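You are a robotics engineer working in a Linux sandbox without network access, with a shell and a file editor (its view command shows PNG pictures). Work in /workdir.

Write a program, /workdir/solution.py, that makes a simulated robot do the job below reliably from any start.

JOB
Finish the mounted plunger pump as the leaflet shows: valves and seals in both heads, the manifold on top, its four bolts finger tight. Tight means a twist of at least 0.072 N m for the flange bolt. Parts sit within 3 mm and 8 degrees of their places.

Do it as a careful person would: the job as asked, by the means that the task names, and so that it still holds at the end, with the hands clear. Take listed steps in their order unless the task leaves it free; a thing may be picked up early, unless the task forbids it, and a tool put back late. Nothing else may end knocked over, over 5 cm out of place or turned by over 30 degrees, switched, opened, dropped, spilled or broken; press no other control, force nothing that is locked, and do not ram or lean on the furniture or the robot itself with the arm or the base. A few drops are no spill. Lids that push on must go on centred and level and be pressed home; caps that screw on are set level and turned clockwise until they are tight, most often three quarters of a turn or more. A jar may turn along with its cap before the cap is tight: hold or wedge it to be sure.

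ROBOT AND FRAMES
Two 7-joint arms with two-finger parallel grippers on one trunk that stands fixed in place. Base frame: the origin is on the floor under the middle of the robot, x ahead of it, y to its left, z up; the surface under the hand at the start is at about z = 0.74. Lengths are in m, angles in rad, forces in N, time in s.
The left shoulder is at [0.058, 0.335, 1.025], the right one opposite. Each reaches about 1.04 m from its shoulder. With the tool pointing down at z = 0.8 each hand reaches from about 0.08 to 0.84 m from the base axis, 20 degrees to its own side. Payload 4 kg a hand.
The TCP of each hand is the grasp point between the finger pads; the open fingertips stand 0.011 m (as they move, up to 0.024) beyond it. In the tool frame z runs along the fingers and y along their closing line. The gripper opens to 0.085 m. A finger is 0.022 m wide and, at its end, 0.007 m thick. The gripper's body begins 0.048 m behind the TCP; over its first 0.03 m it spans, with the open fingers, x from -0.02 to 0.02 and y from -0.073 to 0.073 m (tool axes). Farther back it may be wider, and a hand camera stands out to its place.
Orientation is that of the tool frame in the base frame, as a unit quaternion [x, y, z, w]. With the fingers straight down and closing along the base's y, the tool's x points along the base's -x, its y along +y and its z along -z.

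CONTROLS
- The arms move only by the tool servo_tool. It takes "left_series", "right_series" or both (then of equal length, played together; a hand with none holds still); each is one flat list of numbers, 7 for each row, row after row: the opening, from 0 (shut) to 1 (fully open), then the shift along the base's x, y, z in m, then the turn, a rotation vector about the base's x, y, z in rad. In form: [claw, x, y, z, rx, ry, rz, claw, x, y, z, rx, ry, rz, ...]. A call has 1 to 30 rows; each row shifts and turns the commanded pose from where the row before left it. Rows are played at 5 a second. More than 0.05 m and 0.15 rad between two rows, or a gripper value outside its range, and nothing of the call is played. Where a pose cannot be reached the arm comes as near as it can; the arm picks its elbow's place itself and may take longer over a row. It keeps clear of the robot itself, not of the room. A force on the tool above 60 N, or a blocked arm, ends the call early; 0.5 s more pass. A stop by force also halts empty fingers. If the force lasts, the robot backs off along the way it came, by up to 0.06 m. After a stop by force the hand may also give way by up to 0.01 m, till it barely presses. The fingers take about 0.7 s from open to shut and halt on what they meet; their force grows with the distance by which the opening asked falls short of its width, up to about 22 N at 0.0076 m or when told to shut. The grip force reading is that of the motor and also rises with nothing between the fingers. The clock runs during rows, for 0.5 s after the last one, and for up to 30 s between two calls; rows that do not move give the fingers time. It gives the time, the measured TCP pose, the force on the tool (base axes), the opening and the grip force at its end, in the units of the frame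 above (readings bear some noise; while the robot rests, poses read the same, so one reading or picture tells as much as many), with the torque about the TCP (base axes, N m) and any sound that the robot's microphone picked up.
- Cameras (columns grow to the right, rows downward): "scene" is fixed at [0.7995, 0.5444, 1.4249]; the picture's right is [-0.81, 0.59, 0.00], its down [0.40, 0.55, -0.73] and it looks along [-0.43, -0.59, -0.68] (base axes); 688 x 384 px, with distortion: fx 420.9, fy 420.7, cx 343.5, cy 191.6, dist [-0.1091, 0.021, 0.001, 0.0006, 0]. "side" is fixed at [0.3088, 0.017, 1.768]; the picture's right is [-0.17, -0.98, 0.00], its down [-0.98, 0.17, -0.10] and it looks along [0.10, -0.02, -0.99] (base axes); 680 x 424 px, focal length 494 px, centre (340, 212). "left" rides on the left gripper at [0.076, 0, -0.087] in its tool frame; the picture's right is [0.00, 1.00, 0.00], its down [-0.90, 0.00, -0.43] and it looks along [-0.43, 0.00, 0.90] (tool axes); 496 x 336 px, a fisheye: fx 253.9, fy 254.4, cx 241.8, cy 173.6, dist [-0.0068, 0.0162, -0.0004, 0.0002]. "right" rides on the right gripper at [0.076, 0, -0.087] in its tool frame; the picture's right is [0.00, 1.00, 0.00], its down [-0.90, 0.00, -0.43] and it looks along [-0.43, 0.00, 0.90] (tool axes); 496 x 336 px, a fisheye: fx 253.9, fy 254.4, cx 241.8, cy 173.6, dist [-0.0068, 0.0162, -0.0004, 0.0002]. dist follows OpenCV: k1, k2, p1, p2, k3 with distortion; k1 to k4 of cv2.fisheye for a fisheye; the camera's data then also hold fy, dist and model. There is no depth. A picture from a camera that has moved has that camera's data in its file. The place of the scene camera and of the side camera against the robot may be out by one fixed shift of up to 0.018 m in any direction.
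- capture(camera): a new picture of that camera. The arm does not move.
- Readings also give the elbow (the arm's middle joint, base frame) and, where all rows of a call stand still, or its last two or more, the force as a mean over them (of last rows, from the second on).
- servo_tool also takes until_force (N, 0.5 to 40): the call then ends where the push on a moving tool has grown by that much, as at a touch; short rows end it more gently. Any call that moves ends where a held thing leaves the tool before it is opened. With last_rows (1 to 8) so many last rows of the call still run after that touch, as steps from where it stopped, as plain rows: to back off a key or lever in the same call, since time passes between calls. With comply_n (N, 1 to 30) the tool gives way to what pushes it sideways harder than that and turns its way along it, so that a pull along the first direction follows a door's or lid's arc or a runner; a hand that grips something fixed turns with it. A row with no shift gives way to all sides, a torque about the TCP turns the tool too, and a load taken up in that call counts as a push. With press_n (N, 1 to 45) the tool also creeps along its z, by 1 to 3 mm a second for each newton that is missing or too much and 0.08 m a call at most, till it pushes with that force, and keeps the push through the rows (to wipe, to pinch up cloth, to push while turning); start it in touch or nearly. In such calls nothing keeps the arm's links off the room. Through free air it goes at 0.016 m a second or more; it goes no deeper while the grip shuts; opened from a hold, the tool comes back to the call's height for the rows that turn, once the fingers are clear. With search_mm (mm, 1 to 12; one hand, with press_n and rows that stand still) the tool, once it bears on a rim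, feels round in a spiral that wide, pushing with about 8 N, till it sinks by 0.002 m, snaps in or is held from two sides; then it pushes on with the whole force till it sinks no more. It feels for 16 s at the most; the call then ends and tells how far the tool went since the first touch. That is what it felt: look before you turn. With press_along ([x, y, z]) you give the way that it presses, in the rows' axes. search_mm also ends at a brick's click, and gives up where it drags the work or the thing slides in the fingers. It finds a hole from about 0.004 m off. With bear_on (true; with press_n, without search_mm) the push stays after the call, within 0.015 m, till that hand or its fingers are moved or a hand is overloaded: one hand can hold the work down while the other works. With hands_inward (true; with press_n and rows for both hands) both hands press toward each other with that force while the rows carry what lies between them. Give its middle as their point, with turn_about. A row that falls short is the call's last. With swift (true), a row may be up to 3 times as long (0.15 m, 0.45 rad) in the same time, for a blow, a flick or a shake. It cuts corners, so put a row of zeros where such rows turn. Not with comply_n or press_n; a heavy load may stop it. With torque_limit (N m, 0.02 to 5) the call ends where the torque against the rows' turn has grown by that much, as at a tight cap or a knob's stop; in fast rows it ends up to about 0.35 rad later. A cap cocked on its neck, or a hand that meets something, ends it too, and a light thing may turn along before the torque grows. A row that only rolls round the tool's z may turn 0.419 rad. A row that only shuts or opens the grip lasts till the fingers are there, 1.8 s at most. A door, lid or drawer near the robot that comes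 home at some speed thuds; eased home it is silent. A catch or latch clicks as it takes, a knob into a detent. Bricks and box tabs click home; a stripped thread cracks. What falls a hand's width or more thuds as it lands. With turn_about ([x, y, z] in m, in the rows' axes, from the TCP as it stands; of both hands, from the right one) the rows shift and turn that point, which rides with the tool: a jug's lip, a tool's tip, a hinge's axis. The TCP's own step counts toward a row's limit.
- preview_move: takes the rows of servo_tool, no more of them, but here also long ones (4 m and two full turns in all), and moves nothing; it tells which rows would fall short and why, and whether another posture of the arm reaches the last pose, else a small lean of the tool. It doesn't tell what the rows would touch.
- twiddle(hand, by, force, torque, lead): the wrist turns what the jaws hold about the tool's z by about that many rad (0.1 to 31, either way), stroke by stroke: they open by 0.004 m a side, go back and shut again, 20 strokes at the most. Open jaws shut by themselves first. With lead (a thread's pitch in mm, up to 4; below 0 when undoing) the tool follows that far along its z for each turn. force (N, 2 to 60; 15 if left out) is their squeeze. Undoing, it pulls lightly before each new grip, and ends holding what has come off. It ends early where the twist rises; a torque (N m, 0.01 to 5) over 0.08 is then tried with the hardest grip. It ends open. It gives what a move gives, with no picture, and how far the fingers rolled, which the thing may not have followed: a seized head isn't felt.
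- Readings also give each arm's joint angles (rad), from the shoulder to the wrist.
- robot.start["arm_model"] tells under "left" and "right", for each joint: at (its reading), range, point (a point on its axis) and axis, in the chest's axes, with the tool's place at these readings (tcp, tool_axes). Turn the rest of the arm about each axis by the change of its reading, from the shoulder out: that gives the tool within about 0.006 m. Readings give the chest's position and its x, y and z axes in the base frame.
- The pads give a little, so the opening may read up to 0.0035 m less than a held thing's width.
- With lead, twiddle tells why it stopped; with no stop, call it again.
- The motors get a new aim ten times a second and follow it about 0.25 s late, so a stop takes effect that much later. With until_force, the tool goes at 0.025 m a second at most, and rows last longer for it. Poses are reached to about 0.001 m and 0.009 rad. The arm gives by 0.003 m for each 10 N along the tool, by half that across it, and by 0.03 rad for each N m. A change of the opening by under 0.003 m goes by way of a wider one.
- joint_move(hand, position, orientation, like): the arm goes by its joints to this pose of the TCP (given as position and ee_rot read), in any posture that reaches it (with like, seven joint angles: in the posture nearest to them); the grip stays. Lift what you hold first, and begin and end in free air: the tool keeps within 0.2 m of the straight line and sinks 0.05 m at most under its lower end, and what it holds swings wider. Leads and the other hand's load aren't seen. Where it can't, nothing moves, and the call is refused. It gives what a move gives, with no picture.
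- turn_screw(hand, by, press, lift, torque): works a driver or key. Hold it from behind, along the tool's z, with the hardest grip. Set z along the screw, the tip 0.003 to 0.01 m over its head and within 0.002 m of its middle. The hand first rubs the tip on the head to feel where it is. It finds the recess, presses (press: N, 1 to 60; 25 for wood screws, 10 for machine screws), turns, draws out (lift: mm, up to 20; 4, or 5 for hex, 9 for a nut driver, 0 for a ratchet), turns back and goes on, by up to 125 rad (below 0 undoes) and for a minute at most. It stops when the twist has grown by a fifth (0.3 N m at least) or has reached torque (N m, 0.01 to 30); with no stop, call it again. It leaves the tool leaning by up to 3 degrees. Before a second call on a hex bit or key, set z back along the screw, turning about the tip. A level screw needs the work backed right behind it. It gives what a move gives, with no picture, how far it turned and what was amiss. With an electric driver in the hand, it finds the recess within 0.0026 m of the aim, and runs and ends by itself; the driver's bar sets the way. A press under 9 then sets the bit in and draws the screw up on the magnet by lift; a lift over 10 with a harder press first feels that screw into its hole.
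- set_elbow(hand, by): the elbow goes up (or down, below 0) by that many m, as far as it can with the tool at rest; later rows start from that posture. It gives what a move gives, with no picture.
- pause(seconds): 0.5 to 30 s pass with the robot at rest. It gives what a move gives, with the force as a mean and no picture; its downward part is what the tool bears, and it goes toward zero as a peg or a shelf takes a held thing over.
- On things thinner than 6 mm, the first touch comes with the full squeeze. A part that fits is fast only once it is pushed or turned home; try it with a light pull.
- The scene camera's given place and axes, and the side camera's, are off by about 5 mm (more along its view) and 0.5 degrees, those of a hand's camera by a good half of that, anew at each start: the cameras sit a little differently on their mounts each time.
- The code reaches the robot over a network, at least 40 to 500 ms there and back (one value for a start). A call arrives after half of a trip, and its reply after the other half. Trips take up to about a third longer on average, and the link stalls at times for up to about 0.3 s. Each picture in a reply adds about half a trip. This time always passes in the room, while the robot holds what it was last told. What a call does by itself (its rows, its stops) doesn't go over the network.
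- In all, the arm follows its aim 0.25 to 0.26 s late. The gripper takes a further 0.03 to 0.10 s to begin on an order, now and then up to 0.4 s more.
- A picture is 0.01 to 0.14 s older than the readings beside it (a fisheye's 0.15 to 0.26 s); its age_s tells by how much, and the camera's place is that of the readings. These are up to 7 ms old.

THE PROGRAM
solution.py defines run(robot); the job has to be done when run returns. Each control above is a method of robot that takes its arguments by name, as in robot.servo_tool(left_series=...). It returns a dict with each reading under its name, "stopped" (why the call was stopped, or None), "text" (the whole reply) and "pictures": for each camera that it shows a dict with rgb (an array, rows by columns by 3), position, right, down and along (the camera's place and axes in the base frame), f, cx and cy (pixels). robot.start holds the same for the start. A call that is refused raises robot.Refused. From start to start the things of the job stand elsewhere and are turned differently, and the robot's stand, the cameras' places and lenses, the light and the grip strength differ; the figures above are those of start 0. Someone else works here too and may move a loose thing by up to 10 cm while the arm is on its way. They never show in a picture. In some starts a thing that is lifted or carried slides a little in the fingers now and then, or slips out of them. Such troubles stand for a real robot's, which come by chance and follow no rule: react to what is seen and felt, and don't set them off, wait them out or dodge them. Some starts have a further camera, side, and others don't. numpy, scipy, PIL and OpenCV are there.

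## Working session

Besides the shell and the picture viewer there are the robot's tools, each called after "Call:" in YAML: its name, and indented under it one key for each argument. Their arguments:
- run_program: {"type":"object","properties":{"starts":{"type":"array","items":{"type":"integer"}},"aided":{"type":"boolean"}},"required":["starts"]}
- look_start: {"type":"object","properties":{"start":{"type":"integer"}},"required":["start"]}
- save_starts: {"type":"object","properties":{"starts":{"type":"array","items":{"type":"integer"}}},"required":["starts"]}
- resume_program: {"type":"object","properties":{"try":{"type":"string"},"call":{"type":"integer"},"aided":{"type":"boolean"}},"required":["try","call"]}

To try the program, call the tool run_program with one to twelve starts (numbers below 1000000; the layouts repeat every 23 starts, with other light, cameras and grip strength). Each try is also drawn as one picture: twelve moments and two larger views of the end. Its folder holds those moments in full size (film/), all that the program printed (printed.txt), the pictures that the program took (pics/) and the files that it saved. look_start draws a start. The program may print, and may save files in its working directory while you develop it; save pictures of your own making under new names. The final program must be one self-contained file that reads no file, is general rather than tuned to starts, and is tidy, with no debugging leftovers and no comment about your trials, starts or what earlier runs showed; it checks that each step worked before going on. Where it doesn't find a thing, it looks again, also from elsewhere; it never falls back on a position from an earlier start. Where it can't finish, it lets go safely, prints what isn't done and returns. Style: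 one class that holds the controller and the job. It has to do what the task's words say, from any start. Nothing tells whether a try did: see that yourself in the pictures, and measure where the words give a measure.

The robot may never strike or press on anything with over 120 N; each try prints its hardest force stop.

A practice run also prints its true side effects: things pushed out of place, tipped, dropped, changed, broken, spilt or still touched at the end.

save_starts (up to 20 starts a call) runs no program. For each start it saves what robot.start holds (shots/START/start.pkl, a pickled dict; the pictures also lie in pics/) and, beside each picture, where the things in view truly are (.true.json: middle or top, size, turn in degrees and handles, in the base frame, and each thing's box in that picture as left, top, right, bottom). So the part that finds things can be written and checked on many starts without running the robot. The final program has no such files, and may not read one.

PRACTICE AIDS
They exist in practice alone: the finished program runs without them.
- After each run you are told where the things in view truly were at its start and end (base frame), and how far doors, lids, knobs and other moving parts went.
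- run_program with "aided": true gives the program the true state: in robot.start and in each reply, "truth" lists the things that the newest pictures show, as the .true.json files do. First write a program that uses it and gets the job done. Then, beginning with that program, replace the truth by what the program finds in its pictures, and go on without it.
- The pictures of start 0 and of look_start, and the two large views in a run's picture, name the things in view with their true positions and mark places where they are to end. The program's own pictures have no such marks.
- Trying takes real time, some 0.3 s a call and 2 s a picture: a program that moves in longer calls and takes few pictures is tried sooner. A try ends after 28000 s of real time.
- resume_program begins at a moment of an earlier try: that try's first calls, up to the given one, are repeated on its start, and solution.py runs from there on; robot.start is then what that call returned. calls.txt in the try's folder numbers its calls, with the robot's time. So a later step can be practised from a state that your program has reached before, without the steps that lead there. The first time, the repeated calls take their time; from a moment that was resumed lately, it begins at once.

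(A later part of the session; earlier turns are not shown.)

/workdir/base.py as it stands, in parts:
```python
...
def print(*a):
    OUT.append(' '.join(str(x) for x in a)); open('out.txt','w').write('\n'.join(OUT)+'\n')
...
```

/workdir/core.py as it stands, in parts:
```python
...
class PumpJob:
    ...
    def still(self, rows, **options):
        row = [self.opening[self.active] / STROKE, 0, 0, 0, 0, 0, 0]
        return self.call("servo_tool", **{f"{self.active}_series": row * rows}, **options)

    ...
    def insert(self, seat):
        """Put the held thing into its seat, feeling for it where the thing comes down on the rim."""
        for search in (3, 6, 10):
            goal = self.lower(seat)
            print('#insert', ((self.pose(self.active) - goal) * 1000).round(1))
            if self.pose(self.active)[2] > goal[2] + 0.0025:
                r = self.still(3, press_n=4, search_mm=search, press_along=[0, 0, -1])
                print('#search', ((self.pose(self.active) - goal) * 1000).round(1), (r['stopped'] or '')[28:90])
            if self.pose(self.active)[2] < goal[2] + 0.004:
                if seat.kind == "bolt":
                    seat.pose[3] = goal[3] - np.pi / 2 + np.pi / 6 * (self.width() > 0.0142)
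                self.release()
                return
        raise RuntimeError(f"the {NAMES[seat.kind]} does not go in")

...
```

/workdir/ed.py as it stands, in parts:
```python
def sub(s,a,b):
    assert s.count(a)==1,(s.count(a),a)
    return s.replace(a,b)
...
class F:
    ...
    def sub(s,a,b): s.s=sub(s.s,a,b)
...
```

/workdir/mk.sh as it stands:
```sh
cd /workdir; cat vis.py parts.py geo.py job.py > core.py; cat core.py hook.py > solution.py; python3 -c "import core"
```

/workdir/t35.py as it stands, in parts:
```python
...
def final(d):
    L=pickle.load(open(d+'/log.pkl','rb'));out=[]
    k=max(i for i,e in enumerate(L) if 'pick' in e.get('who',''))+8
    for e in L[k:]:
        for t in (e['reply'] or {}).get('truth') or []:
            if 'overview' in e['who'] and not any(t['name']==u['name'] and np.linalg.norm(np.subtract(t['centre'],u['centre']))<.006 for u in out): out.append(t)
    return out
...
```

```bash
cd /workdir && cat vis.py; cat hook.py; cat drop2.py; cat ov2.sh
```

```text
from functools import lru_cache, partial
from itertools import product
from types import SimpleNamespace as Record

import cv2
import numpy as np
from scipy.ndimage import map_coordinates
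from scipy.optimize import least_squares
from scipy.spatial.transform import Rotation

TABLE = 0.740
FLANGE = TABLE + 0.081
HEAD_OFFSET = 0.121
HOLE_OFFSET = 0.0271
HOSE_END = (-0.096, -0.083)
KNOB = -0.176
KERB = TABLE + 0.006
LOOSE_TOP = TABLE + 0.05
BLOCK_TOP = TABLE + 0.028
BLOCK_HOLES = [(x, y) for x in (0.024, -0.024) for y in (0.024, -0.024)]

# Sizes of the things to fit. width: between the jaws; depth: of the fingertips below the top; rest: height of the top
# over the table; seat and rim: heights of the top, and of the rim that it enters, over the head flanges;
# step: between the yaws at which it can be gripped.
PARTS = {
    "blue": Record(radius=0.0074, height=0.020, width=0.0148, depth=0.010, rest=0.020, seat=-0.008, rim=0.0, step=5),
    "white": Record(radius=0.0084, height=0.019, width=0.0168, depth=0.0095, rest=0.019, seat=0.011, rim=0.0, step=5),
    "seal": Record(radius=0.0124, height=0.005, width=0.025, depth=0.0055, rest=0.016, seat=0.005, rim=0.011, step=5),
    "bolt": Record(radius=0.0072, height=0.042, width=0.0133, depth=0.011, rest=0.042, seat=0.041, rim=0.024, step=5),
}
MANIFOLD = Record(height=0.024, width=0.015, depth=0.014, rest=0.024, seat=0.024, rim=0.011, step=360, balance=-0.038)
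SHANK = 0.008
# Parts that lie on their side. Their pose is over a point NECK from their top end, with x toward their foot.
# pieces: colour, length and radius of each; rise: the angle that stands them up.
FALLEN = {
    "fallen blue": Record(width=0.0148, height=0.0148, rest=0.0148, step=360, rise=np.pi / 2,
                          pieces=[("blue", 0.012, 0.0074), ("brass", 0.008, 0.0074)]),
    "fallen white": Record(width=0.0168, height=0.0168, rest=0.0168, step=360, rise=np.pi / 2,
                           pieces=[("white", 0.012, 0.0084), ("brass", 0.007, 0.0084)]),
    "fallen bolt": Record(width=0.014, height=0.013, rest=0.013, step=360, rise=np.radians(85),
                          pieces=[("bolt", 0.010, 0.0072), ("bolt", 0.032, SHANK / 2)]),
}
NECK = 0.010
VALVES = ("blue", "white")
INVERTED = {f"inverted {kind}": PARTS[kind] for kind in VALVES}
# Parts that lean at some unknown angle; the jaws may meet them at any width up to SPAN.
SPAN = 0.025
ASKEW = {f"askew {kind}": Record(radius=SPAN / 2, height=height, width=0.005, depth=0.011, rest=height, step=5)
         for kind, height in zip(PARTS, (0.016, 0.016, 0.016, 0.042))}
SIZES = {**PARTS, **FALLEN, **INVERTED, **ASKEW, "manifold": MANIFOLD}
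# What a quarter turn toward upright makes of a part.
TIPPED = {**{f"inverted {kind}": f"fallen {kind}" for kind in VALVES},
          **{f"fallen {kind}": kind for kind in (*VALVES, "bolt")}}
PITCH = 0.00125
THREAD = 0.008
TWIST = 0.15

SIDE = {"left": 1, "right": -1}
SHOULDER = {hand: np.array([0.06, 0.33 * side, 1.025]) for hand, side in SIDE.items()}
TIP = 0.024
CAMERA = np.array([0.076, 0.0, -0.087 - TIP])
STROKE = 0.085
FINGER = 0.022


def upright(kind):
    return kind.split()[-1]


def turned(points, yaw):
    """Points (or directions) turned about the vertical; only x and y change."""
    points = np.array(points, float)
    c, s = np.cos(yaw), np.sin(yaw)
    points[..., :2] = points[..., :2] @ np.array([[c, s], [-s, c]])
    return points


def wrapped(angle, period=2 * np.pi):
    return (angle + period / 2) % period - period / 2


def ramp(values, low, high):
    return np.clip((values - low) / (high - low), 0, 1)


def make_view(picture, hand, opening):
    u, _, vt = np.linalg.svd(np.array([picture[k] for k in ("right", "down", "along")]).T)
    rgb = picture["rgb"].astype(np.float32)
    rows, cols = np.indices(rgb.shape[:2])
    aside = np.abs(cols - picture["cx"])
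    clear = (rows < 190) | (aside > 110 + 1.3 * (rows - 190)) | ((rows < 275) & (aside < 850 * opening - 3))
    clear &= np.hypot(rows - picture["cy"], cols - picture["cx"]) < 270
    red, green, blue = np.moveaxis(rgb + 4, -1, 0)
    wooden = clear & (red > 1.15 * green) & (red < 1.8 * green) & (green > 1.2 * blue) & (green > 40)
    wood = np.median(rgb[wooden], 0) if wooden.sum() > 500 else (150, 110, 75)
    return Record(
        hand=hand, rgb=picture["rgb"], wood=np.float32(wood), clear=clear,
        eye=np.array(picture["position"], float), axes=u @ vt, focal=np.array([picture["f"], picture["fy"]]),
        centre=np.array([picture["cx"], picture["cy"]]), dist=np.array(picture["dist"], float))


def softened(view):
    """The picture with its grain evened out, for finding edges."""
    return cv2.GaussianBlur(16 * np.sqrt(np.float32(view.rgb) + 4), (0, 0), 0.7)


def remounted(view, mount):
    """The view with its camera shifted and turned, in its own axes, by the six numbers of mount."""
    moved = Record(**vars(view))
    moved.eye = view.eye + view.axes @ mount[:3]
    moved.axes = view.axes @ Rotation.from_rotvec(mount[3:]).as_matrix()
    return moved


def project(view, points):
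    local = (points - view.eye) @ view.axes
    radius = np.hypot(local[..., 0], local[..., 1]) + 1e-12
    angle = np.arctan2(radius, local[..., 2])
    bent = angle * np.polyval([*view.dist[::-1], 1.0], angle * angle)
    return local[..., :2] * (bent / radius)[..., None] * view.focal + view.centre


def grid(centre, half, step):
    """Points of a level plane through centre: rows run along x, columns along y."""
    half = np.broadcast_to(half, 2)
    x, y = (centre[i] + step * np.arange(-round(half[i] / step), round(half[i] / step) + 1) for i in (0, 1))
    return np.stack(np.broadcast_arrays(x[:, None], y[None], centre[2]), -1)


def plane_pixels(view, plane):
    """Pixels of a grid's points, interpolated between every fourth of them."""
    rows, cols = plane.shape[:2]
    corner, step = plane[0, 0], plane[1, 0, 0] - plane[0, 0, 0]
    x, y = (corner[i] + step * (4 * np.arange(-1, n // 4 + 2) + 1.5) for i, n in enumerate((rows, cols)))
    coarse = project(view, np.stack(np.broadcast_arrays(x[:, None], y[None], corner[2]), -1))
    return cv2.resize(coarse.astype(np.float32), None, fx=4, fy=4)[4:rows + 4, 4:cols + 4]


def sample(image, pixels):
    return cv2.remap(image, pixels.astype(np.float32), None, cv2.INTER_CUBIC)


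def tones(view, pixels):
    """The colours at these pixels against that of the wood (logarithms of red, green and blue)."""
    return sample(np.log((np.float32(view.rgb) + 4) / (view.wood + 4)), pixels)


def is_clear(view, pixels):
    """Which pixels lie in the picture and off the fingers."""
    return sample(np.float32(view.clear), pixels) > 0.9


def sight(view, plane, pixels):
    """How well the view shows each point of a plane: 0 where it does not, more when near and from above."""
    height = view.eye[2] - plane[0, 0, 2]
    squared = (plane[:, :1, 0] - view.eye[0]) ** 2 + (plane[:1, :, 1] - view.eye[1]) ** 2 + height ** 2
    squared = squared.astype(np.float32)
    return is_clear(view, pixels) * (float(height) ** 2 / squared) ** 2 / np.sqrt(squared)


def edge_field(view, plane):
    """Edge directions on a plane as complex numbers of doubled angle, and how well the view shows each point."""
    pixels = plane_pixels(view, plane)
    image = sample(softened(view), pixels)
    scale = view.focal[0] * (plane[1, 0, 0] - plane[0, 0, 0]) / (view.eye[2] - plane[0, 0, 2])
    dx = cv2.Sobel(image, cv2.CV_32F, 0, 1, scale=1 / 8)
    dy = cv2.Sobel(image, cv2.CV_32F, 1, 0, scale=1 / 8)
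    xx, yy, xy = (cv2.transform(a * b, np.ones((1, 3))) for a, b in ((dx, dx), (dy, dy), (dx, dy)))
    return (xx - yy + 2j * xy) / (xx + yy + float(6 * scale) ** 2), sight(view, plane, pixels)


def match(field, outline, step):
    """How well the edges around each point of the field follow the outline: 1 at best, 0 by chance."""
    reach = int(np.abs(outline[:, :2]).max() / step) + 2
    kernel = np.zeros((2 * reach + 1, 2 * reach + 1), np.complex64)
    index = np.rint(outline[:, :2] / step).astype(int) + reach
    np.add.at(kernel, (index[:, 0], index[:, 1]), (outline[:, 2] + 1j * outline[:, 3]) ** 2 / len(outline))
    return sum(cv2.filter2D(np.ascontiguousarray(part(field)), -1, np.ascontiguousarray(part(kernel)),
                            borderType=cv2.BORDER_CONSTANT) for part in (np.real, np.imag))


def arc(radius, count, centre=(0, 0), start=0.0, end=2 * np.pi):
    """Outline of an arc. An outline has a row x, y, normal x, normal y for each point."""
    angle = start + (np.arange(count) + 0.5) / count * (end - start)
    normal = np.c_[np.cos(angle), np.sin(angle)]
    return np.c_[np.array(centre) + radius * normal, normal]


def oval_flange(waist, end, hole):
    """Outline of a two-bolt flange whose holes lie along x."""
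    slant = np.arccos((waist - end) / HOLE_OFFSET)
    normal = np.array([np.cos(slant), np.sin(slant)])
    side = np.linspace(waist * normal, end * normal + (HOLE_OFFSET, 0), 14)
    quarter = np.vstack([arc(hole, 10, (HOLE_OFFSET, 0), 0, np.pi), arc(end, 7, (HOLE_OFFSET, 0), 0, slant),
                         arc(waist, 3, (0, 0), slant, np.pi / 2), np.c_[side, np.tile(normal, (14, 1))]])
    return np.vstack([quarter * (a, b, a, b) for a in (1, -1) for b in (1, -1)])


def both_ends(outline):
    return np.vstack([outline + (0, side * HEAD_OFFSET, 0, 0) for side in (1, -1)])


def flange_middles(pose):
    """The middles of the two flanges of the pump or the manifold at that pose."""
    return pose[:3] + turned([(0, -HEAD_OFFSET, 0), (0, HEAD_OFFSET, 0)], pose[3])


def polygon(corners, apothem):
    """Outline of a regular polygon with one flat facing x."""
    along = np.linspace(-0.8, 0.8, 48 // corners) * apothem * np.tan(np.pi / corners)
    flat = np.c_[np.full_like(along, apothem), along, np.ones_like(along), np.zeros_like(along)]
    return np.vstack([spun(flat, 2 * np.pi * k / corners) for k in range(corners)])


def spun(outline, yaw):
    return np.c_[turned(outline[:, :2], yaw), turned(outline[:, 2:], yaw)]


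MANIFOLD_OUTLINE = oval_flange(0.0174, 0.0092, 0.00435)
HEAD_OUTLINE = np.vstack([MANIFOLD_OUTLINE, arc(0.0088, 40)])
BLOCK_OUTLINE = np.vstack([polygon(4, 0.045), *(arc(0.0046, 12, hole) for hole in BLOCK_HOLES)])


def mean_edge_field(views, plane):
    fields, weights = zip(*(edge_field(view, plane) for view in views))
    return sum(f * w for f, w in zip(fields, weights)) / (sum(weights) + 0.7)


def placed(outline, pose):
    """Points and normals of an outline laid level at pose (x, y, z, yaw)."""
    flat = np.zeros((len(outline), 1))
    return turned(np.c_[outline[:, :2], flat], pose[3]) + pose[:3], turned(np.c_[outline[:, 2:], flat], pose[3])


def find_flange_pair(views, outline, centre, half):
    """Best pose of two flanges a head's distance apart on the plane through centre, and its score."""
    step = 0.0015
    plane = grid(centre, half, step)
    field = mean_edge_field(views, plane)
    rim = int(HEAD_OFFSET / step) + 1
    rows, cols = field.shape
    best = (None, -1.0)
    for coarse in np.radians(np.arange(-90, 90, 5)):
        single = match(field, spun(outline, coarse), step)
        single = np.pad(cv2.dilate(single, np.ones((3, 3))), rim)
        for yaw in coarse + np.radians(np.arange(-3, 3.1, 1)):
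            shift = np.rint(turned([0, HEAD_OFFSET / step], yaw)).astype(int)
            a, b = (single[i:i + rows, j:j + cols] for i, j in (rim + shift, rim - shift))
            _, score, _, (col, row) = cv2.minMaxLoc(a + b + np.minimum(a, b))
            if score / 3 > best[1]:
                best = (np.r_[plane[row, col], yaw], score / 3)
    return best


def find_edges(view, points, normals, reach):
    """The colour edge nearest to each point along its normal: its pixel, the normal in the picture, its weight."""
    pixels = project(view, points)
    tangent = project(view, points + 1e-4 * turned(normals, np.pi / 2)) - pixels
    across = np.c_[tangent[:, 1], -tangent[:, 0]] / np.linalg.norm(tangent, axis=1)[:, None]
    steps = np.arange(-reach - 1, reach + 1.01, 0.25)
    lines = pixels[:, None] + steps[:, None] * across[:, None]
    colours = np.stack([map_coordinates(channel, [lines[..., 1], lines[..., 0]], order=1)
                        for channel in cv2.split(softened(view))], -1)
    slope = np.linalg.norm(colours[:, 4:] - colours[:, :-4], axis=-1)
    before, here, after = slope[:, :-2], slope[:, 1:-1], slope[:, 2:]
    steps = steps[3:-3]
    merit = ((here >= after) & (here > before)) * np.sqrt(here) * np.exp(-0.5 * (steps / reach) ** 2)
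    pick = np.arange(len(points)), merit.argmax(1)
    a, b, c = before[pick], here[pick], after[pick]
    offset = steps[pick[1]] + 0.25 * np.clip(0.5 * (a - c) / (a - 2 * b + c - 1e-9), -1, 1)
    visible = is_clear(view, pixels[None])[0]
    return pixels + offset[:, None] * across, across, visible * (merit.max(1) > 0) * b / (b + 8)


def fit_edges(scene, guess, spread, reaches):
    """Adjust the numbers of guess till the outlines follow the edges in the pictures.

    scene(numbers) gives (view, points, normals) for each picture; spread tells how far each number may be off.
    Returns the numbers and, for each picture, which outline points have found their edge.
    """
    guess, spread = np.array(guess, float), np.array(spread, float)
    change = np.zeros(len(guess))

    def misses(trial, edges):
        return [((project(view, points) - pixels) * across).sum(1)
                for (view, points, _), (pixels, across, _) in zip(scene(guess + trial * spread), edges)]

    def residuals(trial, edges):
        return np.concatenate([miss * edge[2] for miss, edge in zip(misses(trial, edges), edges)])

    for reach in reaches:
        edges = [find_edges(*item, reach) for item in scene(guess + change * spread)]
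        for _ in range(3):
            miss = residuals(change, edges)
            jacobian = np.stack([(residuals(change + 1e-3 * unit, edges) - miss) / 1e-3
                                 for unit in np.eye(len(guess))], 1)
            weighted = jacobian.T / (1 + (5 * miss / reach) ** 2)
            change -= np.linalg.solve(weighted @ jacobian + np.eye(len(guess)), weighted @ miss + change)
    found = [(np.abs(miss) < 0.8) & (edge[2] > 0.25) for miss, edge in zip(misses(change, edges), edges)]
    return guess + change * spread, found


def calibrate(views, pump):
    """Fit the pump's pose and both cameras' mounts: first to the middles of the two heads, then to their edges.

    Returns the pose, the mounts, and for each view the share of the better seen head's edges that fit.
    """
    def heads(numbers):
        return flange_middles(np.r_[numbers[:2], FLANGE, numbers[2]])

    def mounts(numbers):
        return {"left": numbers[3:9], "right": numbers[9:]}

    def misses(numbers):
        return np.concatenate([(numbers - guess) / spread, *(
            project(remounted(view, mounts(numbers)[view.hand]), heads(numbers)[end]) - pixel
            for view, end, pixel in middles)])

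    def scene(numbers):
        points, normals = placed(both_ends(HEAD_OUTLINE), np.r_[numbers[:2], FLANGE, numbers[2]])
        return [(remounted(view, mounts(numbers)[view.hand]), points, normals) for view in views]

    guess = np.r_[pump[[0, 1, 3]], np.zeros(12)]
    spread = np.array([0.01, 0.01, 0.03] + 2 * [0.003, 0.003, 0.005, 0.005, 0.005, 0.005])
    middles = []
    for view, (end, head) in product(views, enumerate(heads(guess))):
        seen, score = find_outline([view], HEAD_OUTLINE, head, 0.05, [pump[3]], 0.001)
        if score > 0.3:
            middles.append((view, end, project(view, seen[:3])))
    rough = least_squares(misses, guess, x_scale=spread, loss="cauchy", f_scale=3).x
    numbers, found = fit_edges(scene, rough, spread, (4, 3, 2, 1.5))
    return np.r_[numbers[:2], FLANGE, numbers[2]], mounts(numbers), np.reshape(found, (len(views), 2, -1)).mean(2).max(1)


def mean_tone(views, plane):
    """The tones of a plane's points, as means over the views."""
    total, weights = 0.0, 1e-3
    for view in views:
        pixels = plane_pixels(view, plane)
        weight = sight(view, plane, pixels)[..., None]
        total, weights = total + weight * tones(view, pixels), weights + weight
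    return total / weights


def find_outline(views, outline, centre, half, yaws, step=0.0015):
    """Best pose of an outline on the plane through centre, and its score."""
    plane = grid(centre, half, step)
    field = mean_edge_field(views, plane)
    peaks = [cv2.minMaxLoc(match(field, spun(outline, yaw), step)) for yaw in yaws]
    best = np.argmax([peak[1] for peak in peaks])
    col, row = peaks[best][3]
    return np.r_[plane[row, col], yaws[best]], peaks[best][1]


def find_leaflet(views, centre, half):
    """Pose of the leaflet's front edge, where paper begins behind wood, and its score."""
    step = 0.004
    plane = grid(centre, half, step)
    tone = mean_tone(views, plane)
    paper = np.minimum(ramp(tone[..., 2], 0.3, 0.6), ramp(tone[..., 2] - tone[..., 0], 0.15, 0.3))
    best = (None, -1.0)
    for yaw in np.radians(np.arange(-60, 61, 1.5)):
        x, y, _ = np.moveaxis(turned(grid((0, 0, 0), 0.27, step), -yaw), -1, 0)
        inside = np.abs(y) < 0.21
        behind, before = inside & (x > 0) & (x < 0.016), inside & (x < 0) & (x > -0.016)
        beside = ~inside & (np.abs(y) < 0.26) & (x > 0) & (x < 0.016)
        kernel = behind / behind.sum() - before / before.sum() - 0.5 * beside / beside.sum()
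        scores = cv2.filter2D(paper, -1, kernel, borderType=cv2.BORDER_CONSTANT) * (plane[..., 0] > centre[0])
        _, score, _, (col, row) = cv2.minMaxLoc(scores)
        if score > best[1]:
            best = (np.r_[plane[row, col], yaw], score)
    return best


# ---- development harness (not part of the final program)
import pickle as _pk, time as _tm, traceback as _tb, builtins as _bi
_OUT=[]
def print(*a):
    _OUT.append(f'[{_Spy.now:7.1f}] '+' '.join(str(x) for x in a)); open('out.txt','w').write('\n'.join(_OUT)+'\n')
class _Spy:
    now=0
    def __init__(s,r):
        s._r=r;s.start={k:v for k,v in r.start.items() if k!='truth'};s.Refused=r.Refused;s.truth0=r.start.get('truth');s.truth=s.truth0
        s.log=[dict(n=0,name='start',args={},reply=s._slim(r.start))]
    def _slim(s,r):
        d={k:v for k,v in r.items() if k!='pictures'}
        d['pictures']={c:{k:v for k,v in p.items() if k!='rgb'} for c,p in (r.get('pictures') or {}).items()}
        d['text']='\n'.join(l for l in r.get('text','').split('\n') if not l.startswith(('left_','right_','chest','time_s','truth')))
        return d
    def __getattr__(s,name):
        f=getattr(s._r,name)
        def g(**k):
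            import inspect
            who='<'.join(x.function for x in inspect.stack(0)[1:7] if x.function not in('_call','call','run','<lambda>','<listcomp>'))
            try: r=f(**k)
            except Exception as e:
                s.log.append(dict(n=len(s.log),name=name,args=k,reply=None,who=who,err=str(e)));raise
            s.log.append(dict(n=len(s.log),name=name,args=k,reply=s._slim(r),who=who));_Spy.now=r.get('time_s',_Spy.now)
            s.truth=r.get('truth',s.truth)
            if len(s.log)%40==0: s.save()
            return {k:v for k,v in r.items() if k!='truth'}
        return g
    def save(s): _pk.dump(s.log,open('log.pkl','wb'))
_run=run
def run(robot):
    spy=_Spy(robot)
    try: _run(spy)
    except Exception: print(_tb.format_exc())
    finally:
        spy.save();_bi.print(_OUT[-1][-300:] if _OUT else '')

_lower=PumpJob.lower
def _dropping(self,seat):
    if not hasattr(self,'rng'):
        self.rng=np.random.default_rng(int(abs(self.state['left_position'][0])*1e5));self.dropped=set()
    if self.pump.pose[0]<.66 and seat.floor==FLANGE and seat.kind in DROP and len(self.fitted) not in self.dropped and len(self.fitted) in WHICH:
        self.dropped.add(len(self.fitted))
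        grip,maps=self.held.grip,self.maps()
        poses,costs=seat_poses(seat,grip,maps);goal=poses[np.argmin(np.minimum(costs,20)+effort(self.pose(grip.hand),poses)+100*(reach_slack(grip.hand,poses)<0))]
        stops=self.route(grip.hand,self.above(grip.hand,goal,maps),maps)
        path=np.vstack(between([self.pose(grip.hand),*np.repeat(stops,3,axis=0)],.04,.135))[:30]
        k=self.rng.integers(3,max(len(path)-2,4));rows=self.rows(grip.hand,path[:k+4]);rows[k:,0]=(SIZES[seat.kind].width+.004)/STROKE
        self.call("servo_tool",**{grip.hand+"_series":rows.ravel().tolist()});self.opening[grip.hand]=.034;self.still(5)
        print('#drop',seat.kind,k,len(path),(self.pose(grip.hand)-np.r_[self.pump.pose[:2],TABLE,0,0]).round(3))
        raise RuntimeError('injected drop')
    return _lower(self,seat)
PumpJob.lower=_dropping
_persist=PumpJob.persist
def _few(self,step,*a):
    global ATTEMPTS
    n=len(self.fitted)
    if n>max(WHICH): raise RuntimeError('end of test')
    for _ in range(3):
        try:
            if self.unsure:
                self.put_down();self.untwist();self.survey();self.unsure=False
            return step(*a)
        except RuntimeError as trouble:
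            print(f"Trouble: {trouble}.");self.unsure=True
    raise RuntimeError('too many')
PumpJob.persist=_few
# compact story of a run
grep -E "Trouble|Trying|#drop|#plan|#located|#room|#slid|Traceback|Error|finished" runs/$1/out.txt | sed -E -e 's/array|[()]//g; s/ +/ /g; s/suction valve|delivery valve//; s/^\[ *([0-9]+)\.[0-9]\]/\1/' -e "s/#located (.*) \[([^]]*)\], \[[^]]*\], '(.*)'/L \3 \2/; s/#plan ([a-z_]*) ([0-9.]*) .*(left|right) (t[^ ]*).*/P \1 \2 \3 \4/; s/(0\.[0-9]{3})[0-9]/\1/g; s/Trouble: injected drop.//" | awk 'NF>1' | awk '{k=$2 $3 $4; if(!($2=="L" && k==p)) printf "%s; ", $0; p=k} END{print ""}' | cut -c1-${2:-3000}
```

```bash
cd /workdir && sh mk.sh && cat fake.py | head -80 && (timeout 570 python3 fake.py 1 17 11 14 0 2 > f0.txt 2>&1 & timeout 570 python3 fake.py 3 4 5 6 7 8 9 10 12 > f1.txt 2>&1; wait); tail -n 30 f0.txt f1.txt | cut -c1-250
```

```text
# kinematic stand-in to exercise the planner offline: perception comes from the truth
import sys,time,numpy as np,pickle
import core
from core import *
from lay import truth,PUMP
def world(s):
    T=[Record(kind='pump',pose=np.r_[PUMP[s],FLANGE,0])]
    for t in truth(s):
        n=t['name'];c=np.array(t['centre'][:2]);a=np.radians(t['yaw']);u=np.array([np.cos(a),np.sin(a)]);top=t['foot_top_z'][1]
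        k=[k for k in('blue','white','seal','block','bolt','dish','manifold','leaflet') if k in n][0]
        p={'manifold':np.r_[c-.0155*u,.764,a+np.pi/2],'leaflet':np.r_[c-turned([.0965,0],a+np.pi/2),TABLE,a+np.pi/2],'bolt':np.r_[c,top,a+np.pi/6]}.get(k,np.r_[c,top,a])
        T.append(Record(kind=k,pose=p))
    return T
class Robot:
    Refused=ValueError
    def __init__(s,n):
        s.start={k:v for k,v in pickle.load(open(f'shots/{n%23}/start.pkl','rb')).items() if k!='pictures'};s.st=dict(s.start);s.t=0;s.held=0.015;s.pics=0;s.tw=0
    def joint_move(s,hand,position,orientation,like):
        s.st[hand+'_position']=np.array(position);s.st[hand+'_ee_rot']=np.array(orientation);return dict(s.st,stopped=None)
    def servo_tool(s,**k):
        if 'torque_limit' in k:
            s.tw+=1
            if s.tw%4 in(3,0):
                for h in SIDE:
                    if h+'_series' in k: s.st[h+'_grip_width']=.0133
                return dict(s.st,stopped='torque')
        for h in SIDE:
            if h+'_series' in k:
                R=np.reshape(k[h+'_series'],(-1,7));assert len(R)<=30
                for r in R:
                    assert np.linalg.norm(r[1:4])<=.05 and np.linalg.norm(r[4:])<=(.15 if r[1:4].any() else .419),r
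                    s.st[h+'_position']=np.add(s.st[h+'_position'],r[1:4]);s.st[h+'_ee_rot']=(Rotation.from_rotvec(r[4:])*Rotation.from_quat(s.st[h+'_ee_rot'])).as_quat()
                s.st[h+'_grip_width']=r[0]*.085 or s.held
        s.t+=.2*len(R)+.8;return dict(s.st,stopped=None)
    def capture(s,camera):
        s.pics+=1;s.t+=.4;A=Rotation.from_quat(s.st[camera+'_ee_rot']).as_matrix()
        return dict(pictures={camera:Record(eye=s.st[camera+'_position']+A@[.076,0,-.087],hand=camera)})
def play(n,T,log=False):
    R=Robot(n);J=PumpJob(R);out=[]
    core.print=lambda *a:out.append(' '.join(map(str,a)))
    core.make_view=lambda p,*a:p;J.mounted=lambda v:v
    def fp(v): J.pump=T[0];J.fixed+=[t for t in T if t.kind in('pump','leaflet')]+[Record(kind="edges", pose=J.on_pump(0, 0, KERB - FLANGE))];return True
    def rt(v):
        if not J.loose and not J.fitted: J.loose=[t for t in T if t.kind not in('pump','leaflet')]
        return True
    J.find_pump=fp;J.read_table=rt;core.calibrate=lambda v,p:(p,J.mounts,np.ones(len(v)));core.ATTEMPTS=1
    core.locate_part=lambda v,p,*a:p;core.locate_manifold=lambda v,g,*a:Record(kind='manifold',pose=g);core.locate_block=lambda v,g:Record(kind='block',pose=g);core.is_still_there=lambda *a:True;core.share_like=lambda *a:1
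    pk,tc,sw=J.pick,J.touch,J.put_away
    def pick(p): R.held=p.grip.width if p.cost<np.inf else 0;return pk(p)
    def touch(*a,**k): h=R.held;R.held=0;tc(*a,**k);R.held=h;return 0
    def stow(b,k,*a): out.append('#away:'+k.replace(' ','_'));sw(b,k,*a);out.append(f'#put {b.pose.round(3)}')
    J.pick=pick;J.touch=touch;J.put_away=stow;t=time.time()
    J.run()
    if log: print('\n'.join(o for o in out if o.startswith(('#plan','#put','#room','#slid'))))
    print(n,round(R.t),R.pics,round(time.time()-t),[o for o in out if o.startswith(('Tro','Try','The h'))][:2],' '.join(o.split()[1][:2]+o.split()[2] if o[1]=='p' else o if o[1]=='r' else o.split()[0] for o in out if o.startswith(('#away','#slid','#room')) or o.startswith('#plan') and float(o.split()[2])>2.5),[o.split()[-2] for o in out if o.startswith('#strokes')],flush=True)
if __name__=='__main__':
  for n in map(int,sys.argv[1:]): play(n,world(n),len(sys.argv)==2)
==> f0.txt <==
1 608 69 153 [] #room inf 8.0 ['manifold'] True #away:manifold ma3.62 wh7.97 #slid se2.69 #room 5.6 5.6 [] False bo5.56 ['3.14', '3.14', '3.14', '3.14']
17 566 66 65 [] #room inf 2.0 [] True #slid #room 11.1 11.1 [] False bo11.11 ['3.14', '3.14', '3.14', '3.14']
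11 542 66 73 [] #room inf 2.1 [] True #slid ['3.14', '3.14', '3.14', '3.14']
14 578 66 52 [] #room inf 2.1 [] True #slid ['3.14', '3.14', '3.14', '3.14']
0 527 61 34 []  ['3.14', '3.14', '3.14', '3.14']
2 580 66 58 [] bl3.46 se2.7 #away:bolt bo2.67 ['3.14', '3.14', '3.14', '3.14']

==> f1.txt <==
3 502 61 53 [] bo4.33 ['3.14', '3.14', '3.14', '3.14']
4 507 61 46 [] bo4.17 ['3.14', '3.14', '3.14', '3.14']
5 532 61 27 []  ['3.14', '3.14', '3.14', '3.14']
6 550 61 50 [] bo2.87 bo4.09 ['3.14', '3.14', '3.14', '3.14']
7 566 61 38 []  ['2.09', '3.14', '2.09', '3.14']
8 580 66 53 [] #away:bolt bo2.91 bo3.34 ['3.14', '3.14', '3.14', '3.14']
9 519 61 30 []  ['3.14', '3.14', '3.14', '3.14']
10 531 61 30 []  ['3.14', '3.14', '3.14', '3.14']
12 584 66 32 [] #away:bolt ['3.14', '3.14', '3.14', '3.14']
```

```bash
cd /workdir && cat > /tmp/e.py <<'EOF'
import sys; sys.path.insert(0,'/workdir')
from ed import F
with F('job.py') as f:
    f.sub("                r = self.still(3, press_n=4","                self.still(3, press_n=4")
    f.sub("(r['stopped'] or '')[28:90]","(self.state['stopped'] or '')[28:90]")
EOF
python3 /tmp/e.py && cat > strip.py <<'EOF'
# final.py = core.py without the development lines
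lines=[l for l in open('core.py') if not l.lstrip().startswith("print('#") and not l.rstrip().endswith('# dev')]
open('final.py','w').write(''.join(lines))
for i,l in enumerate(lines,1):
    if len(l.rstrip('\n'))>120: print('long',i,len(l)-1,l.strip()[:60])
import ast;ast.parse(''.join(lines));print(len(lines),'lines')
EOF
sh mk.sh && python3 strip.py && python3 -m pyflakes final.py 2>&1 | head; mkdir -p v5 && cp vis.py parts.py geo.py job.py v5/
```

```text
long 332 121 return np.r_[numbers[:2], FLANGE, numbers[2]], mounts(number
long 437 121 gaps = [np.max([start - x, x - end, np.abs(y) - radius], 0) 
long 483 125 tops = (scores > (0.35 if upright(kind) in VALVES else 0.45)
long 541 123 ends = [end for end in flange_middles(thing.pose) if shows(p
long 869 122 ray = np.einsum("nij,nj->ni", axes, np.c_[-np.sin(back) * np
long 872 121 costs = 10 * distance + 8 * (1 + ray[:, 2]) + 0.4 * np.abs(y
long 874 122 costs += 8 * np.maximum(0.5 - np.arccos(np.clip(ray @ (point
long 1140 123 snug, wide = (leeway(maps, body_points(np.linspace(pose, end
1859 lines
python3.13: No module named pyflakes
```

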